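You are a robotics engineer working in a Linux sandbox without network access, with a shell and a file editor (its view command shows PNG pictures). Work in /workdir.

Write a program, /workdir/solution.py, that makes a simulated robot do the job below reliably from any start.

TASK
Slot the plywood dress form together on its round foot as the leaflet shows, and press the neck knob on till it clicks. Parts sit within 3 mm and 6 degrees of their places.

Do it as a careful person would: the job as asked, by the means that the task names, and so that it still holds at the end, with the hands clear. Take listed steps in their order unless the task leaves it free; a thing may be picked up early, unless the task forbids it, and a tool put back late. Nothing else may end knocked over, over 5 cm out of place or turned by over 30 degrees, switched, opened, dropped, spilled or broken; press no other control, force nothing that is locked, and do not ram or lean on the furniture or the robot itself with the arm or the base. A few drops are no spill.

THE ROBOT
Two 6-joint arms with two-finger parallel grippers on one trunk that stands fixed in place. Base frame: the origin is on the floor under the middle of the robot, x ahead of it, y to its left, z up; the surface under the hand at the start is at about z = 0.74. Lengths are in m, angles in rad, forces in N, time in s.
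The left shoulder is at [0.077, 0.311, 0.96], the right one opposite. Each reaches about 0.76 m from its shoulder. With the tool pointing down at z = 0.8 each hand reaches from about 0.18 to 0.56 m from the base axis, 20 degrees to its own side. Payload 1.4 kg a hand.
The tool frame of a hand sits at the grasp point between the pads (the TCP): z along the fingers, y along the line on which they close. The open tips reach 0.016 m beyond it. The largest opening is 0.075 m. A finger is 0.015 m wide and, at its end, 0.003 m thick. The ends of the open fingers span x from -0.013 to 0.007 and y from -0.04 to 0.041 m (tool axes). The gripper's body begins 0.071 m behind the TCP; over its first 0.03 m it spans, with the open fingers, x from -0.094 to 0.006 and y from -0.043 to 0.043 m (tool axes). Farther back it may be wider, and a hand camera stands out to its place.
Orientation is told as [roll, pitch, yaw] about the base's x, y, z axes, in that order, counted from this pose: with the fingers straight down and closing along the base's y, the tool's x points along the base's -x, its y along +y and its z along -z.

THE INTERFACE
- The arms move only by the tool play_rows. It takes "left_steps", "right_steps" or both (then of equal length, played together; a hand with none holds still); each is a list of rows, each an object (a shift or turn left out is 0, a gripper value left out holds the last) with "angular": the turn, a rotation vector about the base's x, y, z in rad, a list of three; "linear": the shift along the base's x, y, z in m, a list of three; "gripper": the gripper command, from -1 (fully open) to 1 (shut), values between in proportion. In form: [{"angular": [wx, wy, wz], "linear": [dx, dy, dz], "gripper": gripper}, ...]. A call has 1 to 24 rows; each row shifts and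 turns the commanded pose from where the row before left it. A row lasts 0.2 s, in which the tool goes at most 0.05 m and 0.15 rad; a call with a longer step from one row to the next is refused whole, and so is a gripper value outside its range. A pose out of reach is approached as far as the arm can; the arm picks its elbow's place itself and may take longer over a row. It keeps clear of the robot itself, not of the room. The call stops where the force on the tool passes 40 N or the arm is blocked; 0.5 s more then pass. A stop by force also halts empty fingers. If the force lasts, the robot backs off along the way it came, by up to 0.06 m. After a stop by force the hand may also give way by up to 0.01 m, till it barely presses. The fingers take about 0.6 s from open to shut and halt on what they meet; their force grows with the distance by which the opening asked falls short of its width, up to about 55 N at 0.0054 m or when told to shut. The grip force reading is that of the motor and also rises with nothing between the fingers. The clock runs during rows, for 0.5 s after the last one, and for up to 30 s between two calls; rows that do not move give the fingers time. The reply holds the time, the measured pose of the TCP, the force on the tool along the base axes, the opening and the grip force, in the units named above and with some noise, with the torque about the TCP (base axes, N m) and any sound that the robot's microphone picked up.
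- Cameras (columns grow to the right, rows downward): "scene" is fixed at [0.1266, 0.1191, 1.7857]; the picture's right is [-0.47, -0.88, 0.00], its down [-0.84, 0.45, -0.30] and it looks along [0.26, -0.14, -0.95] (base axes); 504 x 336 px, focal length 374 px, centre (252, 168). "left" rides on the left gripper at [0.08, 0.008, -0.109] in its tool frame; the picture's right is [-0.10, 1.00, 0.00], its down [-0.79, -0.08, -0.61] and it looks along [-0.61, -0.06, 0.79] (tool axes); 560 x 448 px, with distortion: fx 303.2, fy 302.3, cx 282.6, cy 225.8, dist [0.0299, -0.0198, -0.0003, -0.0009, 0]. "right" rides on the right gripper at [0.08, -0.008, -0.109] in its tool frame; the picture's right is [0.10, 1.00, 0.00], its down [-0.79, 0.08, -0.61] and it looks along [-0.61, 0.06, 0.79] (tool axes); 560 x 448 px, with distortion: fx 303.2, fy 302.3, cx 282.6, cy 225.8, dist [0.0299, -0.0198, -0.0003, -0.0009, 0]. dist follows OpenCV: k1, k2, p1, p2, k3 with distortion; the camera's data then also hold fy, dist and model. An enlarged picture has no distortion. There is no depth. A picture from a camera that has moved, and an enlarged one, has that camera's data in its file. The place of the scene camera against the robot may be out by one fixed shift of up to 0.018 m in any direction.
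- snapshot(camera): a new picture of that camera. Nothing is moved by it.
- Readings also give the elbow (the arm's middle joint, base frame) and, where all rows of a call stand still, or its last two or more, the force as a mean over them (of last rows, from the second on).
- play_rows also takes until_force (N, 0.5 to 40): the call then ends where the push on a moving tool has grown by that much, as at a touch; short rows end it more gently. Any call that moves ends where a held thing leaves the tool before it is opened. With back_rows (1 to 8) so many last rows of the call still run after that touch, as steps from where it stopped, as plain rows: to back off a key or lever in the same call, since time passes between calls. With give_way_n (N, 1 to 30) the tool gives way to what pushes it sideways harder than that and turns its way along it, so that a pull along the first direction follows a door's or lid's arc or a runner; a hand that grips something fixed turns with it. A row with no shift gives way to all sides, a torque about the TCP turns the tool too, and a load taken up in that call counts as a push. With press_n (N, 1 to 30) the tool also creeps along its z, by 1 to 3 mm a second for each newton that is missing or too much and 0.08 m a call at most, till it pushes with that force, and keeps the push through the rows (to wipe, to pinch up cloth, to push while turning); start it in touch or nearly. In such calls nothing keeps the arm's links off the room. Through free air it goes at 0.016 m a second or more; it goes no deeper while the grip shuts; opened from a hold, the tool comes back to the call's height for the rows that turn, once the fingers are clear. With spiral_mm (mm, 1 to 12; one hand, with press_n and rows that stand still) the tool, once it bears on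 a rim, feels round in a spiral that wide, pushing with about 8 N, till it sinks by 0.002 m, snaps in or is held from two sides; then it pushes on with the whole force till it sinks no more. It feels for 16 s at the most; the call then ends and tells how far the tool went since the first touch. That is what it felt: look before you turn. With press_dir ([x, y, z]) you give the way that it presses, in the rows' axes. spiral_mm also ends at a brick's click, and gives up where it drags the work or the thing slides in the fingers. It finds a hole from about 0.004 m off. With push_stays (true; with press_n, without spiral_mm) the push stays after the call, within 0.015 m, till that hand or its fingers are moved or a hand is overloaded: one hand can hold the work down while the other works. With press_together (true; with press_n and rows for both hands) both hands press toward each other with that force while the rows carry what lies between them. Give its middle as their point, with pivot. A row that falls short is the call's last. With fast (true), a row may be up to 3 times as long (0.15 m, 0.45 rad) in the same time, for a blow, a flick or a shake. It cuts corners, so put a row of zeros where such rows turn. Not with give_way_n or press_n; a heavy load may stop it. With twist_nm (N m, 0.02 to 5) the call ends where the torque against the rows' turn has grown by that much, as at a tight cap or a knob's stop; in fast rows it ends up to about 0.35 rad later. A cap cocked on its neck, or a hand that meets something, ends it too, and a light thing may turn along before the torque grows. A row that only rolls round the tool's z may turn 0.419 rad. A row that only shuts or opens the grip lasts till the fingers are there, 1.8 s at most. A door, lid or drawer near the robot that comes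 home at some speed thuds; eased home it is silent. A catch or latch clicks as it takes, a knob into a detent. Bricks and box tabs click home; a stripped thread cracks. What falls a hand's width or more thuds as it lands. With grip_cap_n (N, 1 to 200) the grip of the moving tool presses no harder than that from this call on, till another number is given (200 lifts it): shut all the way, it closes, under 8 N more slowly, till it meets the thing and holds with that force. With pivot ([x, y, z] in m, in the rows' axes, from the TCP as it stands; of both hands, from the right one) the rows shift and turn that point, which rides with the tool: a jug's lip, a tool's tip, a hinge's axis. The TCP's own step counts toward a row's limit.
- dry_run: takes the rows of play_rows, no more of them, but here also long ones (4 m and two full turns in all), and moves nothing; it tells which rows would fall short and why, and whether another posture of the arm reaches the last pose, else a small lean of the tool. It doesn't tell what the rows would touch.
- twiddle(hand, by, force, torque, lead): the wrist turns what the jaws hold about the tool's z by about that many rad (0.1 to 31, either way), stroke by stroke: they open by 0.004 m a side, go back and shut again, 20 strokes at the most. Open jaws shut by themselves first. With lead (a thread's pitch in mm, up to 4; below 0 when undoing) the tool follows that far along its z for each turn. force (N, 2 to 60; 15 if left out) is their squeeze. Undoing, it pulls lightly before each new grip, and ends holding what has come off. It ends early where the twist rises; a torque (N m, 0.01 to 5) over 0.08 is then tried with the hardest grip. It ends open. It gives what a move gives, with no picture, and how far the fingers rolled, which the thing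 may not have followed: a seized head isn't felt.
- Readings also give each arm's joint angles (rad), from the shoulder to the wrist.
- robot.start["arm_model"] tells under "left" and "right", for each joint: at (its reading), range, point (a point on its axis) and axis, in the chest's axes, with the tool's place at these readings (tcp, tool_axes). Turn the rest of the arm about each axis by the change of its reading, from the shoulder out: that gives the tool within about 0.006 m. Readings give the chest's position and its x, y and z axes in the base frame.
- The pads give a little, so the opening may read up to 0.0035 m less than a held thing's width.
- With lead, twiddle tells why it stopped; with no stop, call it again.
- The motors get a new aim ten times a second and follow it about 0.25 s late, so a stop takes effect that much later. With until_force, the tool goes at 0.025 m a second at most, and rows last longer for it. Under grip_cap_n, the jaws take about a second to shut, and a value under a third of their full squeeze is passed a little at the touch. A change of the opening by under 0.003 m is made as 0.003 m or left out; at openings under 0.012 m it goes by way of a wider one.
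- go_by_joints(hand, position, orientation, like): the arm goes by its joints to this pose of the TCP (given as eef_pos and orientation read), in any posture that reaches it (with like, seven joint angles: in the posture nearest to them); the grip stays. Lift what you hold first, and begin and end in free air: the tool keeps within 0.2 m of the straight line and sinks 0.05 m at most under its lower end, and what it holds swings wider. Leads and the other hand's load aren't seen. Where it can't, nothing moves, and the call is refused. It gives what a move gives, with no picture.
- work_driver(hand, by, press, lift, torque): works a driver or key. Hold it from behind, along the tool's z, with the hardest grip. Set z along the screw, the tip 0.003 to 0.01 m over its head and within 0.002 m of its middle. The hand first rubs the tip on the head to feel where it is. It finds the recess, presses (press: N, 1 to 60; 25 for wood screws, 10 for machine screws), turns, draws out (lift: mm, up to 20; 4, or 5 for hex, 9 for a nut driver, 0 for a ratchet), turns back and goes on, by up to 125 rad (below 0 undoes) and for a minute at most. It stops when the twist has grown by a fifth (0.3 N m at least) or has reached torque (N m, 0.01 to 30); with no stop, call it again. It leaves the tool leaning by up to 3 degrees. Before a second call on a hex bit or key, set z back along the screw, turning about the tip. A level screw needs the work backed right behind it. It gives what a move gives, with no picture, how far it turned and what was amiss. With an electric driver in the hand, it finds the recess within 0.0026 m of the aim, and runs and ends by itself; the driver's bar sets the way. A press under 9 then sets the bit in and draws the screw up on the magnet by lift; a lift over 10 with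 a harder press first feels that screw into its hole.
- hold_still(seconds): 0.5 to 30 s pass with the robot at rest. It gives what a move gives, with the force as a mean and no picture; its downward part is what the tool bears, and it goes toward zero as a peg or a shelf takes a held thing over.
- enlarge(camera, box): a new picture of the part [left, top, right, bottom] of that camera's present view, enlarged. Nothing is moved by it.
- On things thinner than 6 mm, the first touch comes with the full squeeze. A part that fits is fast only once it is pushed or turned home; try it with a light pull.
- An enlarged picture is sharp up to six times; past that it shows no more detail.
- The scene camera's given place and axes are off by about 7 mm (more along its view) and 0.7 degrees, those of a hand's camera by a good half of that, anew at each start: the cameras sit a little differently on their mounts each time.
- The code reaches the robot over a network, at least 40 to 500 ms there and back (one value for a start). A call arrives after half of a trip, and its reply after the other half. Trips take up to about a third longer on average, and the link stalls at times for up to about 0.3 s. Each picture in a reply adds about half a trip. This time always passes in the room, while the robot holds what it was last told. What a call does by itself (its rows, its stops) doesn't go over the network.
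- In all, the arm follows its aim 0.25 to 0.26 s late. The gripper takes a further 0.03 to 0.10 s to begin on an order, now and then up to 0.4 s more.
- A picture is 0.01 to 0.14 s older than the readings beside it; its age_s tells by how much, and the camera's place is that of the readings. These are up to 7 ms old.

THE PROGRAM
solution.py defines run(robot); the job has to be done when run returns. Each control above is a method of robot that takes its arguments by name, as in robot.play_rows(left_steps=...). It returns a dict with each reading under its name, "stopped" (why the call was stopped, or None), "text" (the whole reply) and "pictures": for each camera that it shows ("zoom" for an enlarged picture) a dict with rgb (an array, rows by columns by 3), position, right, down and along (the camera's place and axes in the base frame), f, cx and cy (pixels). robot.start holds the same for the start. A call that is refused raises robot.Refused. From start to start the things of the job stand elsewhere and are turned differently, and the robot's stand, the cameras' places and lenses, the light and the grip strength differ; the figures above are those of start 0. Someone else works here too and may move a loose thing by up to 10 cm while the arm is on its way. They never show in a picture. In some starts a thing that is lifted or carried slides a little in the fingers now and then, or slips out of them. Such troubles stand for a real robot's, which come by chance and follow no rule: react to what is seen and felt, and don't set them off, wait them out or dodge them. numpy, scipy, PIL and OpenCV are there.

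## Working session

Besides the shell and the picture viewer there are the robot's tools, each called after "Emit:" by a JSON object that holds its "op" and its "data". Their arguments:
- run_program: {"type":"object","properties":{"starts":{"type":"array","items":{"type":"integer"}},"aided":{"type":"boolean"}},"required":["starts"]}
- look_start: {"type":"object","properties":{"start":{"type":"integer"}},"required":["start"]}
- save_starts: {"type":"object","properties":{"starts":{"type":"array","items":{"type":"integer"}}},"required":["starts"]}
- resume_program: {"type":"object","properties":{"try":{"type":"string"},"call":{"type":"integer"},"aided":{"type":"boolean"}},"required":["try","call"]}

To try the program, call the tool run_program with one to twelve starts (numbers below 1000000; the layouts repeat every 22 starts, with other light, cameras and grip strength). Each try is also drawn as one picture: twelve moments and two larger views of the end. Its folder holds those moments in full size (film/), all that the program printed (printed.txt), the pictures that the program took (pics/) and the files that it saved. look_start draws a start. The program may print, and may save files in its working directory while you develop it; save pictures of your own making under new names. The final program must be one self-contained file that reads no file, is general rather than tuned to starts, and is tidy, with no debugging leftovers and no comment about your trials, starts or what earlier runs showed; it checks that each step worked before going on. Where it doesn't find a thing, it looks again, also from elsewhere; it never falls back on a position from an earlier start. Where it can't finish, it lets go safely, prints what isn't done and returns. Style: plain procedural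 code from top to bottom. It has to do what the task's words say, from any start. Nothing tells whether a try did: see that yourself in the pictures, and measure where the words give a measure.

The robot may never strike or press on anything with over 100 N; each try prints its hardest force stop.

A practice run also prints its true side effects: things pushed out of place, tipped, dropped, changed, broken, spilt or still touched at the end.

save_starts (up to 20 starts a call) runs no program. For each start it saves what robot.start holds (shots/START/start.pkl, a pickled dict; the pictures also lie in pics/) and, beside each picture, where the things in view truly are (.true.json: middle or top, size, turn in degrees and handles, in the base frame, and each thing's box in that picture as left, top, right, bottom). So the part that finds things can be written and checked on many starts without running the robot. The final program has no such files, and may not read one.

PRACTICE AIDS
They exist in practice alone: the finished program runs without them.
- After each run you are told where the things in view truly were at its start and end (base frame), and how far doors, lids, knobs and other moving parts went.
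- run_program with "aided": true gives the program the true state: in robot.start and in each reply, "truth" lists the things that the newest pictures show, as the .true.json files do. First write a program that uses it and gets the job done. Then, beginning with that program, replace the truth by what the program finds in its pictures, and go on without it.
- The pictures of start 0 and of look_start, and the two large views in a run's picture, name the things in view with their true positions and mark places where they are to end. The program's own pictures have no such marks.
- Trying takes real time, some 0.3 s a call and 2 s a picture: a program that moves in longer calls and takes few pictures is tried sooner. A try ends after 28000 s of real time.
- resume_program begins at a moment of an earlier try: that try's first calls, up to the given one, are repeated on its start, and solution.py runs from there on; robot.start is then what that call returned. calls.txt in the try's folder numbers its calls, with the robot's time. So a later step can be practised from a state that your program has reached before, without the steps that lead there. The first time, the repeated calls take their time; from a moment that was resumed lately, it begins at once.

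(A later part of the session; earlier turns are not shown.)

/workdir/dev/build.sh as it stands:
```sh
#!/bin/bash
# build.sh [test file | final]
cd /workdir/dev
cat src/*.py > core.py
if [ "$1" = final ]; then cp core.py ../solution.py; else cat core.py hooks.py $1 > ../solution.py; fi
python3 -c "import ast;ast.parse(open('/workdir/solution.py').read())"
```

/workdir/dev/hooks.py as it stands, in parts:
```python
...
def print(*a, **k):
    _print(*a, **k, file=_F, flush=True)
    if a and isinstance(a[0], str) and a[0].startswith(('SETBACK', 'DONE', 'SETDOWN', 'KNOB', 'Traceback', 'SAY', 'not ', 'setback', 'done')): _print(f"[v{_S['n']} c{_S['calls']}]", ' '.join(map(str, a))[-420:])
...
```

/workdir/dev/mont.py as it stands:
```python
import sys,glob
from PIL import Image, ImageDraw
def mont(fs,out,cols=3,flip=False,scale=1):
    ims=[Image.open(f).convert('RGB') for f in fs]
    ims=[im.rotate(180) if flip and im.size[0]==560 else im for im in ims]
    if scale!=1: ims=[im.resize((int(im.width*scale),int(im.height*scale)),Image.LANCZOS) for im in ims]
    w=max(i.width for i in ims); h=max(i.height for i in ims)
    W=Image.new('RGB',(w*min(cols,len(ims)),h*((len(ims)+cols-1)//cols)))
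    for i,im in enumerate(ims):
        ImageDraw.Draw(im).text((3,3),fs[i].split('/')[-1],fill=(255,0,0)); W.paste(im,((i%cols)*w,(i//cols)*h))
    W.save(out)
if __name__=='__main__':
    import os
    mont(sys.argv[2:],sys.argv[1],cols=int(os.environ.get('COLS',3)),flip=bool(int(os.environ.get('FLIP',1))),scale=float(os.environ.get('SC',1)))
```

```bash
cd /workdir/dev; cat src/i_handling.py | sed -n 1,85p; sed -n 160,260p src/i_handling.py; cat src/j_task.py
```

```text
# ---------------------------------------------------------------- handling

def tool_for(world, hand, name, T):
    """The tool's pose that brings the part it holds to this pose."""
    return T @ inverse(relative(world, hand, name)[0])


def approach(world, hand, name, tool, width):
    """Come down on a part under the hand's own camera, till it is between the open fingers."""
    G = inverse(where(world, name)) @ tool
    set_fingers(world, hand, open_for(width))
    travel(world, hand, shifted(tool, Z * 0.04))
    for height in (0.02, 0):
        for _ in range(3):
            if name not in look(world, hand, [name], things(world) if height else ()):
                raise Setback(f'the {name} is not where it was')
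            goal = shifted(nearest_variant(name, where(world, name), tool @ inverse(G)) @ G, Z * height)
            if np.linalg.norm((goal - where(world, hand))[:2, 3]) < 0.004:
                break
            settle(world, hand, shifted(goal, Z * 0.02), 1.5)
        nudge(world, hand, goal)
    if name not in HOOPS and look(world, hand, [name]):
        goal = nearest_variant(name, where(world, name), tool @ inverse(G)) @ G
    settle(world, hand, goal, 1)


def has_fallen(world, name):
    return name in PANELS and name not in world['racked'] and name not in world['seated']


def take(world, hand, name, tool, width):
    """Shut the fingers on a part.

    Only their corners meet a fallen panel: they bear lightly on what it lies on, and shut gently so that it stays.
    """
    world['misses'].append((hand, name, tool))
    approach(world, hand, name, tool, width)
    if lies_flat(name, where(world, name)):
        move(world, hand, [{'linear': [0, 0, -0.0025]}] * 2)
    world['width'], world['goes'], gently = width, 0, has_fallen(world, name)
    opening = (shut_gently(world, hand) if gently else set_fingers(world, hand, 0)) / MM
    if not max(1, min(width - 5, width * (0.55 if gently else 1))) < opening < width + 3:
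        set_fingers(world, hand, open_for(width))
        raise Setback(f'the fingers did not close on the {name} as they should')
    if gently:
        loosen(world, name, (2, 2, 3, 7, 7, 2))
        look(world, hand, [name])
    world['misses'].pop()


def lift_clear(world, hand, name, least):
    """Raise a held part by so much, or till it hovers if it is on the form."""
    _, height, aside, _ = misfit(world, name)
    rise(world, hand, max(least, (hover_of(name) - height * MM) * (aside < 30)))


def pick(world, hand, name, tool, width):
    """Take a part, lift it clear and see how it sits in the fingers."""
    take(world, hand, name, tool, width)
    attach(world, name, hand)
    world['P'] += 1.5 ** 2 * unrest(world, name)
    world['racked'].discard(name)
    lift_clear(world, hand, name, 0.04)
    look(world, hand, [name])


def watch(world, hand, name):
    """Look at a part and the one beneath it with the other hand's camera and the holder's; true if both are there."""
    base = SEATS[name][0]
    above = min(where(world, name)[2, 3], seat_of(world, name)[2, 3] + SEATS[name][3][0] * MM) - 0.06
    sights = [look(world, each, [name, base], form(world), above) for each in (other_hand(hand), hand)]
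    return any(name in seen and len(seen) > 1 for seen in sights) and any(base in seen for seen in sights)


def misfit(world, name):
    """A part's seat, its height above it and its distance from the seat's axis in mm, and the angle between them."""
    T = where(world, name)
    seat = nearest_variant(name, seat_of(world, name), T)
    offset = (inverse(seat) @ T)[:3, 3] / MM
    return seat, offset[2], np.hypot(*offset[:2]), apart(seat, T)[1]


def bring(world, hand, name, seat):
    """Carry a part to hover over its seat, and bring the other hand's camera to watch."""
    top = hover_of(name)
    for spot in free_spots(world, hand, radius_of(name))[:16:2]:
        for mark, T, tool in ways_to_lay(world, hand, name, spot):
            slant = askew(name, T)
            outlook = prospect(built, name, T, seating) if slant < 16 else 0
            options.append((outlook + mark / 5 - slant / 100 + whim(world) * RANDOM.random(), tool))
        if any(mark > 0.7 + whim(world) for mark, _ in options):
            break
    if not options:
        raise Setback(f'there is no way to lay the {name} down')
    tool = max(options, key=lambda option: option[0])[1]
    travel(world, hand, shifted(tool, Z * 0.03))
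    nudge(world, hand, shifted(tool, -Z * MM), 0.004, 25)
    let_go(world, hand, name, None, 0.06)
    forget(world, name)
    find(world, take_view(world, hand, star(world['last_seen'][name], radius_of(name) + 0.05)), name, 1)


def ways_to_push(world, name, shift):
    """For each hand, poses in which the shut fingertips stand just behind a panel that is to be shifted so."""
    points, tips = apply(where(world, name), SHAPES[name]['edges'][:, :3]), gripper_balls(0)[:, :3]
    in_line = points[np.abs((points - middle(world, name)) @ np.cross(Z, unit(shift))) < 0.008]
    spot = in_line[np.argmin(in_line @ (unit(shift) + Z))] - 0.015 * unit(shift)
    for hand in HANDS:
        for aside, pitch in product((-30, 0, 30), (5, 20, 35)):
            axes = tool_axes(azimuth(hand, spot) + aside, pitch)
            yield hand, pose(axes, spot - axes @ (tips[np.argmin(tips @ axes[2])] * [1, 0, 1]))


def best_push(world, name):
    """The hand, its pose and the shift by which a fallen panel is best pushed to where a grip reaches it."""
    T, balls, options = where(world, name), gripper_balls(0), []
    outline = np.c_[thinned(SHAPES[name]['edges'], 60)[:, :3], np.zeros(60)]
    around = {hand: surroundings(world, hand, [name]) for hand in HANDS}
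    for shift in np.c_[np.r_[circle(0.025, 12), circle(0.05, 18), circle(0.09, 18)], np.zeros(48)]:
        stages, ways = np.linspace(0 * shift, shift, 5), list(ways_to_push(world, name, shift))
        marks = [min(ease(world, hand, around[hand], balls, shifted(tool, 1.2 * stage), 0.04) for stage in stages)
                 for hand, tool in ways]
        hand, tool = ways[np.argmax(marks)]
        room = min(clearance(around[hand], outline, shifted(T, stage + Z * 0.004)) for stage in stages[1:])
        if max(marks) > 0.5 and room > 0:
            options += [(mark - 4 * shift[0] + whim(world) * RANDOM.random(), hand, tool, shift)
                        for mark, _ in ways_to_move(world, name, shifted(T, shift)).values()]
    if not options:
        raise Setback(f'there is no way to take the {name}')
    return max(options, key=lambda option: option[0])[1:]


def push(world, name):
    """Push a fallen panel that no grip reaches to where one does."""
    hand, tool, shift = best_push(world, name)
    start = middle(world, name)
    travel(world, hand, shifted(tool, Z * 0.04))
    look(world, hand, [name], things(world))
    tool = shifted(tool, middle(world, name) - start)
    set_fingers(world, hand, 0)
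    nudge(world, hand, tool)
    settle(world, hand, tool, 1.5)
    nudge(world, hand, shifted(tool, shift + 0.01 * unit(shift)), 0.005, 25)
    slacken(world, hand)
    rise(world, hand, 0.05)
    world['local'][name] = shifted(where(world, name), shift)
    forget(world, name)


def best_turn(world, handle):
    """The least turn of the form after which all further panels can be brought to it: angle, hand and tool's pose."""
    pitches, holding, options = range(20, 71, 10), ways_to_take(world, handle, range(30, 61, 10)), []
    anyhow = {(hand, (50, 0)): (1, None) for hand in HANDS}
    taking = {name: ways_to_take(world, name, pitches) or anyhow
              for name in PANELS if name in things(world) and name not in world['seated']}
    for angle in sorted(range(-48, 49, 4), key=abs):
        swing, worst = swivel(where(world, 'foot')[:3, 3], angle), 1
        for name, ways in taking.items():
            seats, hands = [swing @ T for T in seats_for(world, name)], {hand for hand, _ in ways}
            worst = min(worst, best_way(ways, ways_to_seat(world, name, seats, pitches, hands))[1])
        turners = [(min(mark, 50 * joints_for(world, hand, shifted(swing @ T, Z * 0.04))[1]), hand, T)
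                   for (hand, _), (mark, T) in holding.items()]
        mark, hand, tool = max(turners, key=lambda turner: turner[0], default=(-1, None, None))
        toll = 0.15 + abs(angle) / 300 + 0.25 * (abs(world['turned'] + angle) > 28)
        options.append((min(worst, 3 * mark) - toll if angle else worst, angle, hand, tool))
        if options[-1][0] > 0.55:
            break
    return max(options, key=lambda option: option[0])[1:]


def turn_form(world):
    """Turn the foot by the taller skirt panel in it, if the arms cannot serve it as it stands."""
    handle = world['seated'][:2][-1]
    angle, hand, tool = best_turn(world, handle)
    if not angle:
        return
    take(world, hand, handle, tool, HOLDS[handle][2])
    start, foot = where(world, hand), where(world, 'foot')
    swings = [swivel(foot[:3, 3], part) for part in np.linspace(0, angle, abs(angle) // 2 + 1)]
    play(world, hand, follow([aim_for(world, hand, swing @ start) for swing in swings], 0.01))
    world['local']['foot'], world['turned'] = swings[-1] @ foot, world['turned'] + angle
    loosen(world, 'foot', (0, 0, 2, 2, 2, 0))
    let_go(world, hand, handle, SEATS[handle][0], 0.04)
    if handle not in look(world, hand, [handle, 'foot'], world['seated']):
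        raise Setback('the form is not where it was turned to')
    go_home(world)
# ---------------------------------------------------------------- the job

def pick_to_lay_down(world, name):
    """Pick a part up with a grip by which it can be laid down better, if need be with a spare one."""
    taking = ways_to_move(world, name, where(world, name))
    if not taking and has_fallen(world, name):
        return push(world, name)
    if not taking:
        raise Setback(f'there is no way to take the {name}')
    way = max(taking, key=lambda way: taking[way][0] - abs(abs(way[2][0]) - 90) / 100 + whim(world) * RANDOM.random())
    pick(world, way[1], name, taking[way][1], way[0])


def lay_down_load(world):
    for hand in HANDS:
        if held_by(world, hand):
            set_down(world, hand, held_by(world, hand))


def ready_knob(world):
    """While the table is still open, lay the knob so that it can be taken safely beside the finished form."""
    for goes_left in (3, 2, 1, 0):
        lay_down_load(world)
        for name in ('foot', 'knob'):
            if name not in things(world):
                search(world, name)
        go_home(world)
        built = built_up_to(world, 'knob')
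        seating = ways_to_seat(built, 'knob', seats_for(built, 'knob'), PITCHES)
        if not goes_left or prospect(built, 'knob', where(world, 'knob'), seating) > 0.4:
            return
        pick_to_lay_down(world, 'knob')


def fetch(world, name):
    """Pick a part up, if possible with a grip that serves at its seat."""
    go_home(world)
    if name in PANELS and world['seated']:
        turn_form(world)
    taking = ways_to_take(world, name, PITCHES)
    seating = ways_to_seat(world, name, seats_for(world, name), {key[0] for _, key in taking})
    way, mark = best_way(taking, seating, whim(world))
    if mark < 0.15:
        return pick_to_lay_down(world, name)
    pick(world, way[0], name, taking[way][1], HOLDS[name][2])


def fit(world, hand, name):
    """Seat the part that a hand holds; where its grip does not allow that or it keeps failing, lay it down."""
    go_home(world)
    seats, around, balls = seats_for(world, name), surroundings(world, hand), holding_balls(name)
    marks = [ease(world, hand, around, balls, tool_for(world, hand, name, T), hover_of(name)) for T in seats]
    world['goes'] += 1
    if max(marks) < 0.1 or world['width'] != HOLDS[name][2] or world['goes'] % 3 == 0:
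        return set_down(world, hand, name)
    bring(world, hand, name, seats[np.argmax(marks)])
    lower(world, hand, name)
    let_go(world, hand, name, SEATS[name][0], SEATS[name][3][0] * MM if name in HOOPS else 0.04)
    if not watch(world, hand, name) or not sits(world, name):
        attach(world, name, None)
        raise Setback(f'the {name} did not stay in its seat')
    world['seated'].append(name)


def sits(world, name):
    _, height, aside, angle = misfit(world, name)
    return height < (3.5 if name == 'knob' and not world['clicked'] else 2) and aside < 2.5 and angle < 4


def inspect(world, aside=0):
    """Look at the form with each free hand, so many degrees aside from its shoulder; returns what was seen."""
    seen, spot = set(), middle(world, 'foot') + Z * 0.08
    for hand in free_hands(world, spot):
        go_home(world, [other_hand(hand)])
        face_spot(world, hand, spot, 0.34, 25, [azimuth(hand, spot) + aside * HANDS[hand]])
        seen |= look(world, hand, form(world))
    return seen


def confirm(world, names, seen):
    """Whether these parts are seen in their seats, if need be from further sides; notes all that is seen."""
    for aside in (35, -35):
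        if not all(name in seen and sits(world, name) for name in names):
            seen |= inspect(world, aside)
    return all(name in seen and sits(world, name) for name in names)


def draw_back(world):
    """Take each hand off whatever it was at."""
    for hand in HANDS:
        slacken(world, hand)
        name = held_by(world, hand)
        if name:
            set_fingers(world, hand, 0)
            lift_clear(world, hand, name, 0)
            loosen(world, name, (5, 5, 5, 3, 3, 3))
            look(world, hand, [name])
        elif clearance(surroundings(world, hand), hand_balls(world, hand), where(world, hand)) < 0.02:
            set_fingers(world, hand, world['reply'][hand + '_opening'] + 0.006)
            rise(world, hand, 0.04)


def look_again(world, name):
    """Look at a loose part; forget its place if it is not there, or if it keeps going wrong."""
    if name in things(world) and not world['parent'][name]:
        spot = middle(world, name)
        hand = free_hands(world, spot)[0]
        go_home(world, [other_hand(hand)])
        face_spot(world, hand, spot, 0.3, 40, [azimuth(hand, spot) / 2])
        if name not in look(world, hand, [name], form(world)) or whim(world) > 0.25:
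            forget(world, name)


def form_is_gone(world, seen):
    return len(seen) < len(form(world)) / 2 or 'foot' not in seen and len(seen) < 2


def recover(world, name):
    """Draw the hands back, and find out anew where the part and the form are; a fallen part may cover the form."""
    draw_back(world)
    if 'foot' not in things(world):
        return
    look_again(world, name)
    seen, top = inspect(world), form(world)[-1]
    if form_is_gone(world, seen) and name not in things(world) and find_on_table(world, name, 3):
        seen = inspect(world)
    if form_is_gone(world, seen):
        search_form(world)
    elif top != 'foot' and not confirm(world, [top], seen):
        attach(world, world['seated'].pop(), None)
        look_again(world, top)


def advance(world, name):
    """Do the next thing that brings a part nearer to its seat."""
    if any(held_by(world, hand) not in (None, name) for hand in HANDS):
        if name not in things(world):
            attempt(world, find_on_table, name, 12)
        lay_down_load(world)
    elif 'foot' not in things(world):
        search(world, 'foot')
    elif name not in things(world):
        search(world, name)
    elif name in world['seated']:
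        press_knob(world)
    elif world['parent'][name] in HANDS:
        fit(world, world['parent'][name], name)
    elif sits(world, name):
        attach(world, name, SEATS[name][0])
        world['seated'].append(name)
    else:
        fetch(world, name)


def last_look(world, seen):
    seen |= inspect(world)
    confirm(world, world['seated'], seen)


def report(world):
    """Have a last look at the form and say what is not done."""
    seen = set()
    if world['seated']:
        attempt(world, last_look, seen)
    unfitted = [name for name in SEATS if name not in world['seated'] or name in seen and not sits(world, name)]
    unseen = [name for name in world['seated'] if name not in seen]
    for what, names in (('not done: not in its seat', unfitted), ('not confirmed by the last look', unseen)):
        if names:
            print(f'{what}: {", ".join(names)}')
    print('done: the knob has clicked' if world['clicked'] else 'not done: the knob has not clicked')


def attempt(world, step, *arguments):
    """Run a step; true if it went through."""
    try:
        step(world, *arguments)
        return True
    except (Setback, world['robot'].Refused, ValueError) as setback:
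        print(f'setback: {setback}')
        world['setbacks'].append(len(world['seated']))
        return False


def run(robot):
    world = new_world(robot)
    wake_up(world)
    attempt(world, survey)
    for _ in range(4):
        if attempt(world, ready_knob):
            break
        attempt(world, recover, 'knob')
    attempt(world, lay_down_load)
    for _ in range(80):
        name = next((name for name in SEATS if name not in world['seated']), 'knob')
        if world['clicked'] or len(world['setbacks']) > 18:
            break
        if not attempt(world, advance, name):
            attempt(world, recover, name)
    for _ in range(3):
        if attempt(world, lay_down_load):
            break
        attempt(world, draw_back)
    report(world)
    attempt(world, go_home)
```

```bash
cd /workdir/runs/060_start95002; cat pics/330_zoom.json; echo; python3 - <<'E'
import glob
calls=[l.split() for l in open('calls.txt')]
en=[c for c in calls if c[3]=='enlarge']
ps=sorted(glob.glob('pics/*_zoom.png'))
print(len(en),len(ps))
for c,p in zip(en,ps):
    if 490<float(c[1])<690: print(c,p)
E
```

```text
{"position": [0.3319, -0.1863, 0.8103], "right": [-0.0483, 0.9911, -0.124], "down": [0.0612, 0.1268, 0.99], "along": [0.9969, 0.0403, -0.0668], "f": 660.3, "cx": 449.3, "cy": 290.3, "age_s": 0.035}
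192 192
['283', '499.4', 's', 'enlarge'] pics/323_zoom.png
['285', '501.3', 's', 'enlarge'] pics/325_zoom.png
['290', '507.2', 's', 'enlarge'] pics/330_zoom.png
['298', '531.9', 's', 'enlarge'] pics/339_zoom.png
['299', '532.5', 's', 'enlarge'] pics/340_zoom.png
['306', '544.2', 's', 'enlarge'] pics/348_zoom.png
['307', '544.8', 's', 'enlarge'] pics/349_zoom.png
['314', '556.1', 's', 'enlarge'] pics/356_zoom.png
['315', '556.6', 's', 'enlarge'] pics/357_zoom.png
['322', '562.0', 's', 'enlarge'] pics/364_zoom.png
['325', '564.9', 's', 'enlarge'] pics/367_zoom.png
['329', '576.9', 's', 'enlarge'] pics/372_zoom.png
['336', '621.7', 's', 'enlarge'] pics/380_zoom.png
['341', '630.1', 's', 'enlarge'] pics/385_zoom.png
['348', '656.3', 's', 'enlarge'] pics/393_zoom.png
['350', '658.2', 's', 'enlarge'] pics/395_zoom.png
['355', '664.1', 's', 'enlarge'] pics/400_zoom.png
['361', '675.5', 's', 'enlarge'] pics/406_zoom.png
['362', '676.1', 's', 'enlarge'] pics/407_zoom.png
['366', '681.6', 's', 'enlarge'] pics/411_zoom.png
['367', '682.1', 's', 'enlarge'] pics/412_zoom.png
['369', '685.4', 's', 'enlarge'] pics/415_zoom.png
['370', '686.0', 's', 'enlarge'] pics/416_zoom.png
['371', '686.6', 's', 'enlarge'] pics/417_zoom.png
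['372', '687.3', 's', 'enlarge'] pics/418_zoom.png
['374', '689.2', 's', 'enlarge'] pics/420_zoom.png
['375', '689.8', 's', 'enlarge'] pics/421_zoom.png
```

```bash
cd /workdir/runs/060_start95002; FLIP=0 COLS=4 SC=0.42 python3 /workdir/dev/mont.py /workdir/dev/m1.png $(for n in 323 325 330 339 340 348 349 356 357 364 367 372 380 385 393 400; do echo pics/${n}_zoom.png; done)
```

```text
(no output)
```

View /workdir/dev/m1.png

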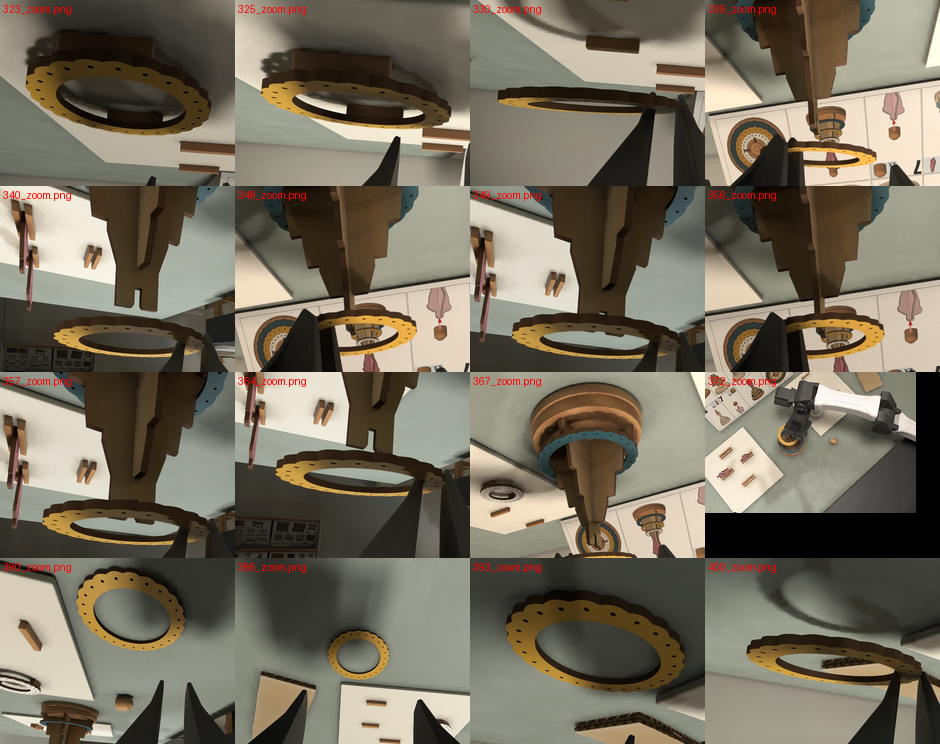

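```bash
cd /workdir/dev; cat hooks.py | head -90; cat t19.py | head -30; cat lg.sh
```

```text
# ================= dev hooks =================
import pickle as _pk, time as _time, copy as _copy, os as _os, traceback as _tb
np.set_printoptions(precision=2, suppress=True, linewidth=200)
_S = dict(n=0, view=None, im=None, t0=_time.time(), truth=None, calls=0)
_LOG = []; _print = print; _F = open('log.txt', 'w')
def print(*a, **k):
    _print(*a, **k, file=_F, flush=True)
    if a and isinstance(a[0], str) and a[0].startswith(('SETBACK', 'DONE', 'SETDOWN', 'KNOB', 'Traceback', 'SAY', 'not ', 'setback', 'done')): _print(f"[v{_S['n']} c{_S['calls']}]", ' '.join(map(str, a))[-420:])
_TRUE = {'weighted round foot': 'foot', 'short skirt panel': 'short skirt', 'tall skirt panel': 'tall skirt', 'wide bodice panel': 'wide bodice', 'narrow bodice panel': 'narrow bodice', 'large hoop': 'large hoop', 'middle hoop': 'middle hoop', 'small hoop': 'small hoop', 'neck knob': 'knob'}
def _state(world):
    return _copy.deepcopy({k: ({a: b for a, b in v.items() if a not in ('pictures', 'truth', 'arm_model')} if k == 'reply' else v) for k, v in world.items() if k != 'robot'})
def _flush():
    if _S['im'] is not None:
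        im = _S['im'][::-1, ::-1] if _S['view']['camera'] != 'scene' else _S['im']
        im = np.ascontiguousarray(im[:, :, ::-1]); cv2.putText(im, str(_S['n']), (3, 22), 0, 0.8, (0, 0, 255), 2)
        cv2.imwrite(f"v{_S['n']:03d}.jpg", im, [cv2.IMWRITE_JPEG_QUALITY, 90])
_make_view, _take_view, _measure, _observe, _find_in, _play = make_view, take_view, measure, observe, find_in, play
def make_view(picture, camera, white):
    _S['pic'] = picture
    return _make_view(picture, camera, white)
def take_view(world, source, points):
    view = _take_view(world, source, points); _flush()
    _S['n'] += 1; _S['calls'] += 1; _S['view'] = view; _S['im'] = view['rgb'].copy()
    _pk.dump((dict(_state(world), truth=_S['truth']), _S['pic'], source), open(f"w{_S['n']:03d}.pkl", 'wb'))
    print(f"-- view {_S['n']} {source} f={view['f']:.0f} call {_S['calls']} t={_time.time() - _S['t0']:.0f}")
    return view
def measure(view, name, T, covariance, racked, others):
    m = _measure(view, name, T, covariance, racked, others); _S['m'] = m; _S.setdefault('ms', []).append((round(float(m['support']), 2), round(float(m['colour']), 2), round(float(m['share']), 2)))
    return m
def _draw(world, view, name, T, colour):
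    if _S['im'] is None: return
    E = visible(view, name, T, name in world['racked'], screens(world, view['camera'], name))[0]
    for u, v in project(view, apply(T, E[:, :3])): cv2.circle(_S['im'], (int(u * 16), int(v * 16)), 6, colour, -1, cv2.LINE_AA, 4)
_take_in = take_in
def take_in(world, camera, name, match):
    _S['m'] = match; return _take_in(world, camera, name, match)
def observe(world, view, name, doubts=(0.7, 3)):
    _S['ms'] = []; T0 = relative(world, view['camera'], name)[0]; ok = _observe(world, view, name, doubts); m = _S['m']
    if 'pose' in m:
        e = to_twist(inverse(T0) @ m['pose']); _draw(world, view, name, m['pose'], (0, 0, 255) if ok else (255, 0, 0))
        print(f"   {'saw ' if ok else 'MISS'} {name} n{len(_S['ms'])} sup {m['support']:.2f} col {m['colour']:.2f} share {m['share']:.2f} off", np.degrees(e[:3]), e[3:] * 1000)
    return ok
def find_in(world, view, name, *a):
    _S['ms'] = []; t = _time.time(); ok = _find_in(world, view, name, *a)
    if ok: _draw(world, view, name, relative(world, view['camera'], name)[0], (0, 255, 0))
    if ok or _S['ms']: print(f"   {'FOUND' if ok else 'no'} {name}", _S['ms'], f'{_time.time() - t:.1f}s', *([middle(world, name) * 1000, round(np.degrees(np.arccos(where(world, name)[2, 2])))] if ok else []))
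    return ok
_arms_meet = arms_meet
def arms_meet(world, hand, way, sweep):
    r = _arms_meet(world, hand, way, sweep); _S['calls'] += 1
    if 'short' in _S['dry']: print('   DRY', hand, r, _S['dry'][:300].replace('\n', ' | '))
    return r
def play(world, hand, rows, **options):
    r = _play(world, hand, rows, **options); _S['calls'] += (len(rows) + 23) // 24
    s = sum(np.array(x.get('linear', [0, 0, 0.])) for x in rows) * 1000
    print(f"   play {hand} {len(rows)} rows", s, rows[-1].get('gripper', ''), 'at', np.array(r[hand + '_eef_pos']) * 1000, 'F', r[hand + '_contact_force'], 'open', r[hand + '_opening'], f'lag {lag(world, hand):.0f}', r['stopped'] or '', r.get('heard') or '', [l for l in r['text'].split('\n') if 'reach' in l or 'left the' in l] or '')
    if (r['stopped'] or 'out of reach' in r['text']) and 'held thing' not in str(r['stopped']): print('SAY', r['stopped'], [l[:90] for l in r['text'].split('\n') if 'reach' in l])
    return r
def _report(world):
    for t in world['robot'].start.get('truth', []):
        n = _TRUE.get(t['name'])
        if n in things(world): print('  start truth', n, (middle(world, n) - t['centre']) * 1000, t['tilt'])
    for h in HANDS: print(h, 'joints', np.degrees(world['x'][SLOTS[h + ' joints']]), 'cam', world['x'][SLOTS[h + ' camera']][3:] * 1000, 'base', np.degrees(world['x'][SLOTS[h + ' base']][:3]), world['x'][SLOTS[h + ' base']][3:] * 1000)
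_new_world, _run = new_world, run
class _Proxy:
    def __init__(self, robot): self._r = robot
    def __getattr__(self, k):
        f = getattr(self._r, k)
        if k == 'dry_run':
            def d(**kw):
                r = f(**kw); _S['dry'] = r['text']; return r
            return d
        if k not in ('enlarge', 'snapshot'): return f
        def g(**kw):
            r = f(**kw); _S['truth'] = {_TRUE.get(t['name']): t for t in r.get('truth', [])}; return r
        return g
_watch = watch
def watch(world, hand, name):
    ok = _watch(world, hand, name); t = _S['truth']; base = SEATS[name][0]
    print('LOWER', name, ok, 'h %.1f aside %.2f angle %.2f' % misfit(world, name)[1:], f'lag {lag(world, hand):.1f}')
    if t and name in t and base in t:
        d = np.array(t[name]['centre']) - t[base]['centre']; R = where(world, name)[:3, :3]
        print('   TRUE-ERR (part axes)', (middle(world, name) - middle(world, base) - d) @ R * 1000, 'true rel', d @ R * 1000, 'tilts', t[name]['tilt'], t[base]['tilt'])
    return ok
_pick, _let_go, _turn_form, _lower0 = pick, let_go, turn_form, lower
def pick(world, hand, name, tool, width):
    G = inverse(where(world, name)) @ tool
    print('PLAN', name, hand, 'width', width, 'grip pitch', round(np.degrees(np.arccos(np.clip(-G[2, 2], -1, 1)))), 'heading', round(heading_of(tool[:3, 1]) - 90), 'tool tilt', round(np.degrees(np.arccos(-tool[2, 2]))), 'part tilt', round(np.degrees(np.arccos(np.clip(where(world, name)[2, 2], -1, 1)))))

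# repeated insertions of the tall skirt's tab with different offsets
import re as _re
_lower1 = lower
class _End(BaseException): pass
def lower(world, hand, name):
    global SHORT_OF
    if name != 'tall skirt': return _lower1(world, hand, name)
    full = SEATS[name]
    try:
        while _S['cycles']:
            _S['cycles'] -= 1; SHORT_OF = _VALUES[(_S['cycles'] + _S['k']) % len(_VALUES)]
            print('CYCLE', SHORT_OF, 'tilt', round(np.degrees(np.arccos(-where(world, hand)[2, 2]))))
            _lower1(world, hand, name)
            print('ENDCYCLE')
            slacken(world, hand)
            seat = misfit(world, name)[0]
            for h in (0.02, 0.05):
                nudge(world, hand, tool_for(world, hand, name, shifted(seat, Z * h)), 0.005)
            SEATS[name] = (*full[:3], (45, 36, 16, 0))
    finally:
        SEATS[name] = full
    raise _End
_VALUES = (0, 0.0012, 0.0024)
def _test(robot):
    _S['k'] = int(_re.search(r'start(\d+)', _os.getcwd()).group(1))
    _S['cycles'] = 9
    try: _run(robot)
    except _End: pass
#!/bin/bash
# lg.sh run from_view to_view [grep -v pattern]
awk -v a=$2 -v b=$3 '/^-- view/{n=$3} n>=a && n<=b' /workdir/runs/$1/log.txt | grep -v -E "${4:-^$}" | sed -E 's/ +/ /g; s/\[ /[/g' | cut -c1-${W:-170}
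```

```bash
cd /workdir/dev; sed -n 90,140p hooks.py; ls t*.py; cat t1.py | head; for f in t*.py; do echo $f $(wc -l < $f) $(head -2 $f | tr '\n' ' ' | cut -c1-100); done
```

```text
    print('PLAN', name, hand, 'width', width, 'grip pitch', round(np.degrees(np.arccos(np.clip(-G[2, 2], -1, 1)))), 'heading', round(heading_of(tool[:3, 1]) - 90), 'tool tilt', round(np.degrees(np.arccos(-tool[2, 2]))), 'part tilt', round(np.degrees(np.arccos(np.clip(where(world, name)[2, 2], -1, 1)))))
    return _pick(world, hand, name, tool, width)
_best_push = best_push
def best_push(world, name):
    r = _best_push(world, name); print('SAY PUSH', name, middle(world, name), r[0], r[2]); return r
def let_go(world, hand, name, parent, lift):
    if not parent: print('SETDOWN', name, middle(world, name), round(askew(name, where(world, name)[:3, :3])))
    return _let_go(world, hand, name, parent, lift)
def turn_form(world):
    a = world['turned']; _turn_form(world)
    if a != world['turned']: print('SAY turned', world['turned'])
def _resume(robot, run, n=None):
    world = _pk.load(open(f'/workdir/runs/{run}/' + (f'w{n:03d}.pkl' if n else 'wend.pkl'), 'rb'))
    world = world[0] if n else world
    world['robot'] = _Proxy(robot); _S['world'] = world; _S['n'] = 500
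    world.setdefault('stands', {}); world.setdefault('misses', []); world.setdefault('width', 0); world.setdefault('goes', 0)
    if 'lens' not in world:
        world['lens'] = {s: dict(f=374. if s == 'scene' else 303.2, centre=np.array((252., 168) if s == 'scene' else (282.6, 225.8)), size=np.array((504, 336) if s == 'scene' else (560, 448)), white=world['white'][s]) for s in world['white']}
    return world
def new_world(robot):
    _S['world'] = _new_world(_Proxy(robot)); return _S['world']
def run(robot):
    try: (_test if '_test' in globals() else _run)(robot)
    except Exception: print(_tb.format_exc())
    finally: _flush(); _pk.dump(_state(_S['world']), open('wend.pkl', 'wb')); _print('views', _S['n'], 'calls', _S['calls'], 'real', round(_time.time() - _S['t0']), 'sim', _S['world']['reply']['time_s'])
t1.py
t10.py
t15.py
t16.py
t17.py
t18.py
t19.py
t2.py
t20.py
t3.py
t4.py
t5.py
t6.py
t7.py
t8.py
t9.py
def run(robot):
    b=Rob(robot)
    try:
        r=b.move('left',np.array([0.36,0.29,0.93]),tool(0,20))
        print(r['text'])
        print(r.keys())
        for i in range(2):
            r=b.call('play_rows',left_steps=[{'linear':[0,0,0]}]); print('zero',r['left_eef_pos'],r['left_orientation'],r['left_contact_force'])
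        for ax in range(3):
          for sgn in (1,-1):
t1.py 16 def run(robot): b=Rob(robot)
t10.py 50 # fault injection: drops and shifted beliefs
t15.py 37 import re as _re
t16.py 38 # fault injection: drops and shifted beliefs
t17.py 24 # fault injection: hoops let fall over the form, off its axis and tilted
t18.py 23 # repeated insertions of the narrow bodice; at odd starts the wide one is first taken away unknown
t19.py 29 # repeated insertions of the tall skirt's tab with different offsets
t2.py 32 def run(robot): b=Rob(robot); T={t['name']:np.array(t['centre']) for t in robot.start['truth']}
t20.py 13 # stop after the tall skirt is in
t3.py 26 def run(robot): b=Rob(robot); T={t['name']:np.array(t['centre']) for t in robot.start['truth']}
t4.py 33 def run(robot): b=Rob(robot); T={t['name']:np.array(t['centre']) for t in robot.start['truth']}
t5.py 14 def _test(robot): world = new_world(robot); wake_up(world)
t6.py 8 def _test(robot): world = new_world(robot); wake_up(world); survey(world); _report(world)
t7.py 14 def _test(robot): world = new_world(robot); wake_up(world)
t8.py 4 def _test(robot): world = _resume(robot, '019_start13', 62)
t9.py 11 def _test(robot): world = new_world(robot); wake_up(world)
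```

```bash
cd /workdir/dev; cp ../solution.py final_060.py; ./build.sh; sync; wc -l ../solution.py
```

```text
2198 ../solution.py
```

Emit:
{"op": "run_program", "data": {"starts": [95002]}}

```text
start 95002: the program ran to its end; ended at 772 s after 484 calls; force stops 0; side effects: none; picture: runs/061_start95002/film.png
truly, at the start (base frame, m): weighted round foot middle [0.461, 0.086, 0.751], turned 167.0 degrees; short skirt panel middle [0.456, 0.322, 0.799], turned -89.0 degrees; tall skirt panel middle [0.611, 0.323, 0.811], turned -89.0 degrees; wide bodice panel middle [0.536, 0.373, 0.792], turned -89.0 degrees; narrow bodice panel middle [0.537, 0.271, 0.78], turned -89.0 degrees; large hoop middle [0.61, -0.165, 0.758], turned -90.0 degrees; middle hoop middle [0.47, -0.217, 0.758], turned -90.0 degrees; small hoop middle [0.5, -0.09, 0.758], turned -90.0 degrees; neck knob middle [0.441, 0.007, 0.753], turned 156.0 degrees; cardboard base middle [0.516, -0.401, 0.745], turned 75.0 degrees; dress panel board middle [0.516, 0.322, 0.75], turned -89.0 degrees; dress hoop board middle [0.54, -0.155, 0.748], turned -90.0 degrees
truly, at the end (base frame, m): weighted round foot middle [0.462, 0.085, 0.751], turned 177.0 degrees; short skirt panel middle [0.462, 0.085, 0.801], turned -93.0 degrees; tall skirt panel middle [0.462, 0.085, 0.813], turned 177.0 degrees; wide bodice panel middle [0.462, 0.085, 0.896], turned -93.0 degrees; narrow bodice panel middle [0.466, 0.084, 0.908], turned 177.0 degrees; large hoop middle [0.463, 0.084, 0.78], turned -75.0 degrees; middle hoop middle [0.462, 0.084, 0.806], turned 35.0 degrees; small hoop middle [0.463, 0.085, 0.83], turned -36.0 degrees; neck knob middle [0.462, 0.084,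 0.941], turned 60.0 degrees; cardboard base middle [0.516, -0.401, 0.745], turned 75.0 degrees; dress panel board middle [0.516, 0.322, 0.75], turned -90.0 degrees; dress hoop board middle [0.54, -0.155, 0.748], turned -90.0 degrees
[v15 c52] SETDOWN knob [ 0.35 -0.1   0.75] 7
[v35 c117] SAY turned 12
[v164 c481] done: the knob has clicked
views 164 calls 484 real 611 sim 771.6
```

```bash
cd /workdir/runs/060_start95002; sed -n 1,224p calls.txt | sed 's/play_rows/P/;s/enlarge/E/;s/dry_run/D/;s/ s / /' | paste - - - - - - - - - - | tr '\t' '|'
cat > /workdir/solution.py <<'E'
def run(robot):
    print(robot.start['stopped'])
    print(robot.start['text'])
    for side in ('left', 'right'):
        print([(round(j['at'], 3), j['range']) for j in robot.start.get('arm_model', {}).get(side, {}).get('joints', [])])
E
```

```text
1 0.6 D|2 2.9 P|3 3.0 D|4 4.8 P|5 4.8 D|6 10.2 P|7 12.0 P|8 12.0 E|9 14.0 D|10 17.5 P
11 17.6 E|12 20.3 E|13 20.9 E|14 21.5 D|15 25.2 P|16 25.3 D|17 30.1 P|18 30.1 E|19 31.3 D|20 34.2 P
21 34.3 E|22 35.0 D|23 38.2 P|24 38.4 D|25 43.7 P|26 46.3 P|27 46.3 E|28 47.9 E|29 49.4 D|30 54.2 P
31 54.2 E|32 55.3 E|33 56.4 D|34 59.7 P|35 66.6 P|36 66.8 D|37 72.3 P|38 75.6 P|39 75.7 E|40 76.9 P
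41 77.7 P|42 78.7 P|43 78.8 D|44 84.2 P|45 85.3 P|46 85.4 E|47 85.8 D|48 90.2 P|49 90.2 E|50 90.6 D
51 95.9 P|52 97.1 P|53 97.3 D|54 102.7 P|55 105.6 P|56 105.6 E|57 106.1 D|58 111.5 P|59 114.4 P|60 121.5 P
61 121.7 D|62 127.2 P|63 129.0 P|64 129.0 E|65 133.4 P|66 133.5 E|67 138.6 P|68 142.3 P|69 143.1 P|70 143.8 P
71 144.6 P|72 146.4 P|73 146.5 D|74 151.9 P|75 154.0 P|76 154.2 D|77 159.6 P|78 162.8 P|79 162.8 E|80 163.2 D
81 167.6 P|82 167.6 E|83 168.0 D|84 173.4 P|85 174.8 P|86 175.7 P|87 175.9 D|88 181.3 P|89 184.2 P|90 184.3 E
91 184.7 D|92 190.0 P|93 192.8 P|94 198.9 P|95 199.1 D|96 204.4 P|97 206.6 P|98 206.6 E|99 208.3 P|100 208.4 E
101 209.7 P|102 209.8 E|103 211.7 P|104 213.5 P|105 214.5 P|106 216.2 P|107 216.3 E|108 218.4 E|109 235.6 D|110 240.9 P
111 243.1 P|112 244.6 P|113 246.8 P|114 247.8 P|115 250.1 P|116 250.2 E|117 250.6 E|118 251.8 D|119 257.2 P|120 259.2 P
121 265.3 P|122 265.4 D|123 269.6 P|124 269.6 E|125 271.6 P|126 271.6 E|127 273.1 P|128 273.1 E|129 274.9 P|130 276.7 P
131 276.7 E|132 277.2 D|133 281.3 P|134 281.5 D|135 287.1 P|136 289.2 P|137 289.3 E|138 289.6 E|139 291.5 P|140 293.3 P
141 293.3 E|142 293.7 E|143 295.2 P|144 295.2 E|145 295.6 E|146 296.9 P|147 297.0 E|148 297.3 E|149 298.6 P|150 300.4 P
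151 300.5 E|152 300.8 E|153 301.3 D|154 306.7 P|155 308.6 P|156 308.8 D|157 314.1 P|158 315.7 P|159 317.7 P|160 317.8 D
161 323.2 P|162 325.1 P|163 325.2 E|164 327.0 P|165 327.1 E|166 328.5 P|167 328.5 E|168 330.3 P|169 332.0 P|170 333.0 P
171 334.7 P|172 334.8 E|173 335.2 D|174 340.6 P|175 342.8 P|176 344.0 P|177 344.1 D|178 348.7 P|179 348.7 E|180 350.5 P
181 350.5 E|182 351.9 P|183 352.0 E|184 354.0 P|185 355.4 P|186 357.2 P|187 357.2 E|188 357.7 D|189 363.0 P|190 364.8 P
191 365.0 D|192 370.4 P|193 373.8 P|194 373.9 E|195 374.3 E|196 376.3 P|197 378.1 P|198 378.1 E|199 378.6 E|200 380.4 P
201 380.5 E|202 381.0 E|203 382.8 P|204 382.9 E|205 383.3 E|206 385.2 P|207 385.3 E|208 385.8 E|209 387.6 P|210 387.7 E
211 388.2 E|212 390.1 P|213 390.1 E|214 390.6 E|215 392.3 P|216 392.3 E|217 392.8 E|218 394.1 P|219 395.9 P|220 395.9 E
221 396.4 E|222 396.9 D|223 402.2 P|224 405.6 P||||||
```

Emit:
{"op": "resume_program", "data": {"try": "060_start95002", "call": 316}}

```text
start 95002: the program ran to its end; ended at 558 s after 0 calls; force stops 0; side effects: df middle is still touched; picture: runs/062_start95002/film.png
truly, at the start (base frame, m): weighted round foot middle [0.461, 0.086, 0.751], turned 167.0 degrees; short skirt panel middle [0.456, 0.322, 0.799], turned -89.0 degrees; tall skirt panel middle [0.611, 0.323, 0.811], turned -89.0 degrees; wide bodice panel middle [0.536, 0.373, 0.792], turned -89.0 degrees; narrow bodice panel middle [0.537, 0.271, 0.78], turned -89.0 degrees; large hoop middle [0.61, -0.165, 0.758], turned -90.0 degrees; middle hoop middle [0.47, -0.217, 0.758], turned -90.0 degrees; small hoop middle [0.5, -0.09, 0.758], turned -90.0 degrees; neck knob middle [0.441, 0.007, 0.753], turned 156.0 degrees; cardboard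 base middle [0.516, -0.401, 0.745], turned 75.0 degrees; dress panel board middle [0.516, 0.322, 0.75], turned -89.0 degrees; dress hoop board middle [0.54, -0.155, 0.748], turned -90.0 degrees
truly, at the end (base frame, m): weighted round foot middle [0.462, 0.084, 0.751], turned 177.0 degrees; short skirt panel middle [0.462, 0.084, 0.801], turned -93.0 degrees; tall skirt panel middle [0.462, 0.084, 0.813], turned 178.0 degrees; wide bodice panel middle [0.536, 0.373, 0.792], turned -89.0 degrees; narrow bodice panel middle [0.537, 0.271, 0.78], turned -89.0 degrees; large hoop middle [0.463, 0.083, 0.78], turned -65.0 degrees; middle hoop middle [0.464, 0.083, 0.893], turned 31.0 degrees; small hoop middle [0.5, -0.09, 0.758], turned -90.0 degrees; neck knob middle [0.344, -0.056, 0.753], turned -70.0 degrees; dress hoop board middle [0.54, -0.155, 0.748], turned -90.0 degrees; dress panel board middle [0.516, 0.322, 0.75], turned -89.0 degrees; dress form leaflet middle [0.801, 0.077, 0.873], turned -91.0 degrees
None
time_s: 558.1
left_eef_pos: [0.35, 0.1012, 0.9378]
left_orientation: [-0.007, -0.773, -0.127]
left_contact_force: [0.5, -0.3, 0.1]
left_wrist_torque: [0.0, 0.03, -0.01]
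left_opening: 0.0749
left_finger_force: 0.0
left_joint angles: [0.737, -0.106, 0.0, 2.229, 0.342, 1.977, 0.463]
left_elbow: [0.054, 0.305, 1.2231]
right_eef_pos: [0.436, 0.0645, 0.9011]
right_orientation: [0.03, -0.745, 2.068]
right_contact_force: [1.1, 0.5, 0.2]
right_wrist_torque: [0.02, -0.02, 0.0]
right_opening: 0.0114
right_finger_force: 53.3
right_joint angles: [0.616, 1.185, 0.0, 0.354, 1.532, 0.827, -1.438]
right_elbow: [0.276, -0.1469, 1.0591]
right hand out of reach, approached as far as the arm can: row 2 (row 2: joint 4 at its end (1 is at the shoulder); short by 0.007 m and 0.0 rad)
right joints allow a turn about the tool's z of: [0.0, -0.524]
chest position: [-0.0001, -0.0001, 0.9601]
chest axes: [[1.0, 0.0, 0.0], [0.0, 1.0, 0.0], [0.0, 0.0, 1.0]]
[]
[]
```

```bash
cd /workdir/dev; ./build.sh final; cmp ../solution.py final_060.py && echo restored; sync
```

```text
restored
```

```bash
cd /workdir/runs/060_start95002; python3 - <<'E' > /tmp/l.txt
import glob
calls=[l.split() for l in open('calls.txt')]
en=[c for c in calls if c[3]=='enlarge']
ps=sorted(glob.glob('pics/*_zoom.png'))
for c,p in zip(en,ps):
    if 44<float(c[1])<220: print(c[0],p)
E
cat /tmp/l.txt | tr '\n' ' '; FLIP=0 COLS=5 SC=0.42 python3 /workdir/dev/mont.py /workdir/dev/m1.png $(cut -d' ' -f2 /tmp/l.txt)
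```

```text
27 pics/033_zoom.png 28 pics/034_zoom.png 31 pics/038_zoom.png 32 pics/039_zoom.png 39 pics/049_zoom.png 46 pics/058_zoom.png 49 pics/062_zoom.png 56 pics/071_zoom.png 64 pics/082_zoom.png 66 pics/084_zoom.png 79 pics/101_zoom.png 82 pics/104_zoom.png 90 pics/114_zoom.png 98 pics/123_zoom.png 100 pics/125_zoom.png 102 pics/128_zoom.png 107 pics/133_zoom.png 108 pics/134_zoom.png 
```

View /workdir/dev/m1.png

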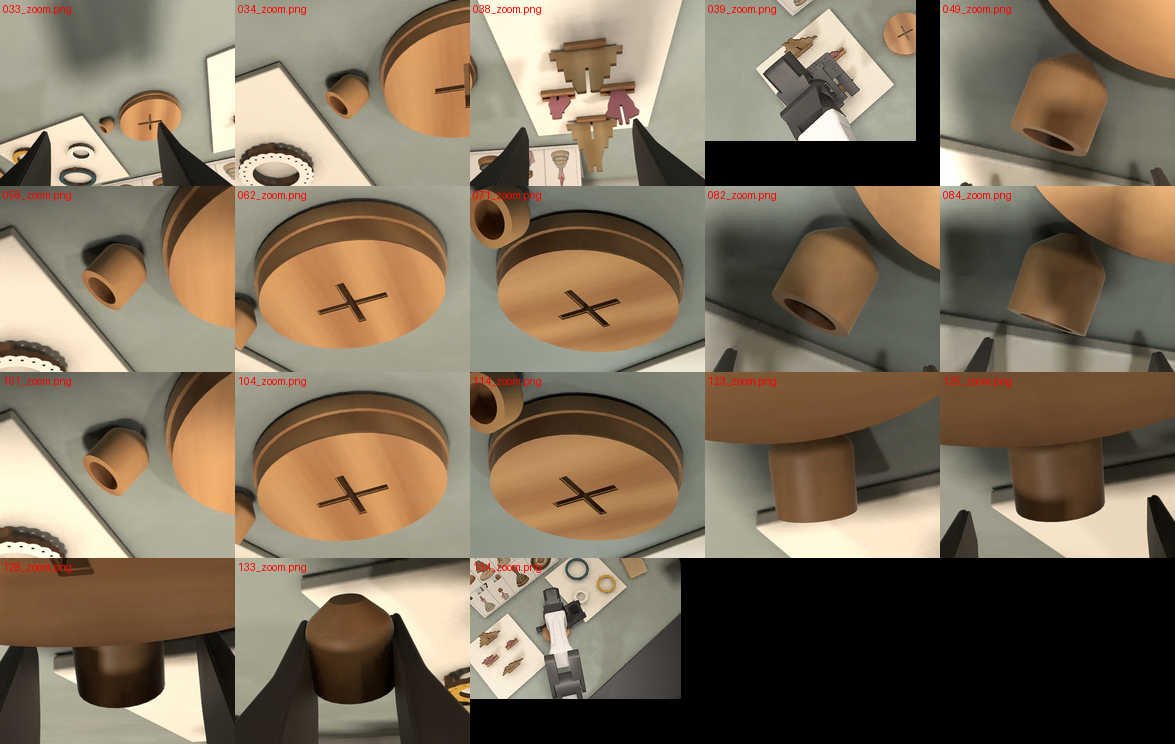

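```bash
cat > /workdir/solution.py <<'E'
def run(robot):
    print(robot.start['stopped'])
    print('\n'.join(l for l in robot.start['text'].split('\n') if 'right' in l))
E
```

```text
(no output)
```

Emit:
{"op": "resume_program", "data": {"try": "060_start95002", "call": 63}}

```text
start 95002: the program ran to its end; ended at 129 s after 0 calls; force stops 0; side effects: none; picture: runs/063_start95002/film.png
truly, at the start (base frame, m): weighted round foot middle [0.461, 0.086, 0.751], turned 167.0 degrees; short skirt panel middle [0.456, 0.322, 0.799], turned -89.0 degrees; tall skirt panel middle [0.611, 0.323, 0.811], turned -89.0 degrees; wide bodice panel middle [0.536, 0.373, 0.792], turned -89.0 degrees; narrow bodice panel middle [0.537, 0.271, 0.78], turned -89.0 degrees; large hoop middle [0.61, -0.165, 0.758], turned -90.0 degrees; middle hoop middle [0.47, -0.217, 0.758], turned -90.0 degrees; small hoop middle [0.5, -0.09, 0.758], turned -90.0 degrees; neck knob middle [0.441, 0.007, 0.753], turned 156.0 degrees; cardboard base middle [0.516, -0.401, 0.745], turned 75.0 degrees; dress panel board middle [0.516, 0.322, 0.75], turned -89.0 degrees; dress hoop board middle [0.54, -0.155, 0.748], turned -90.0 degrees
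truly, at the end (base frame, m): weighted round foot middle [0.461, 0.086, 0.751], turned 167.0 degrees; short skirt panel middle [0.456, 0.322, 0.799], turned -89.0 degrees; tall skirt panel middle [0.611, 0.323, 0.811], turned -89.0 degrees; wide bodice panel middle [0.536, 0.373, 0.792], turned -89.0 degrees; narrow bodice panel middle [0.537, 0.271, 0.78], turned -89.0 degrees; large hoop middle [0.61, -0.165, 0.758], turned -90.0 degrees; middle hoop middle [0.47, -0.217, 0.758], turned -90.0 degrees; small hoop middle [0.5, -0.09, 0.758], turned -90.0 degrees; neck knob middle [0.441, 0.007, 0.753], turned 156.0 degrees; dress hoop board middle [0.54, -0.155, 0.748], turned -90.0 degrees; dress panel board middle [0.516, 0.322, 0.75], turned -89.0 degrees; dress form leaflet middle [0.801, 0.077, 0.873], turned -91.0 degrees; cardboard base middle [0.516, -0.401, 0.745], turned 75.0 degrees
None
right_eef_pos: [0.4389, 0.0044, 0.8053]
right_orientation: [-0.012, -0.237, -1.11]
right_contact_force: [0.1, -0.2, 0.6]
right_wrist_torque: [0.02, 0.0, 0.0]
right_opening: 0.0479
right_finger_force: 0.1
right_joint angles: [0.668, 1.016, 0.0, 0.986, 1.203, 1.801, 1.787]
right_elbow: [0.252, -0.1479, 1.0991]
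right joints allow a turn about the tool's z of: [0.175, -0.873]
```

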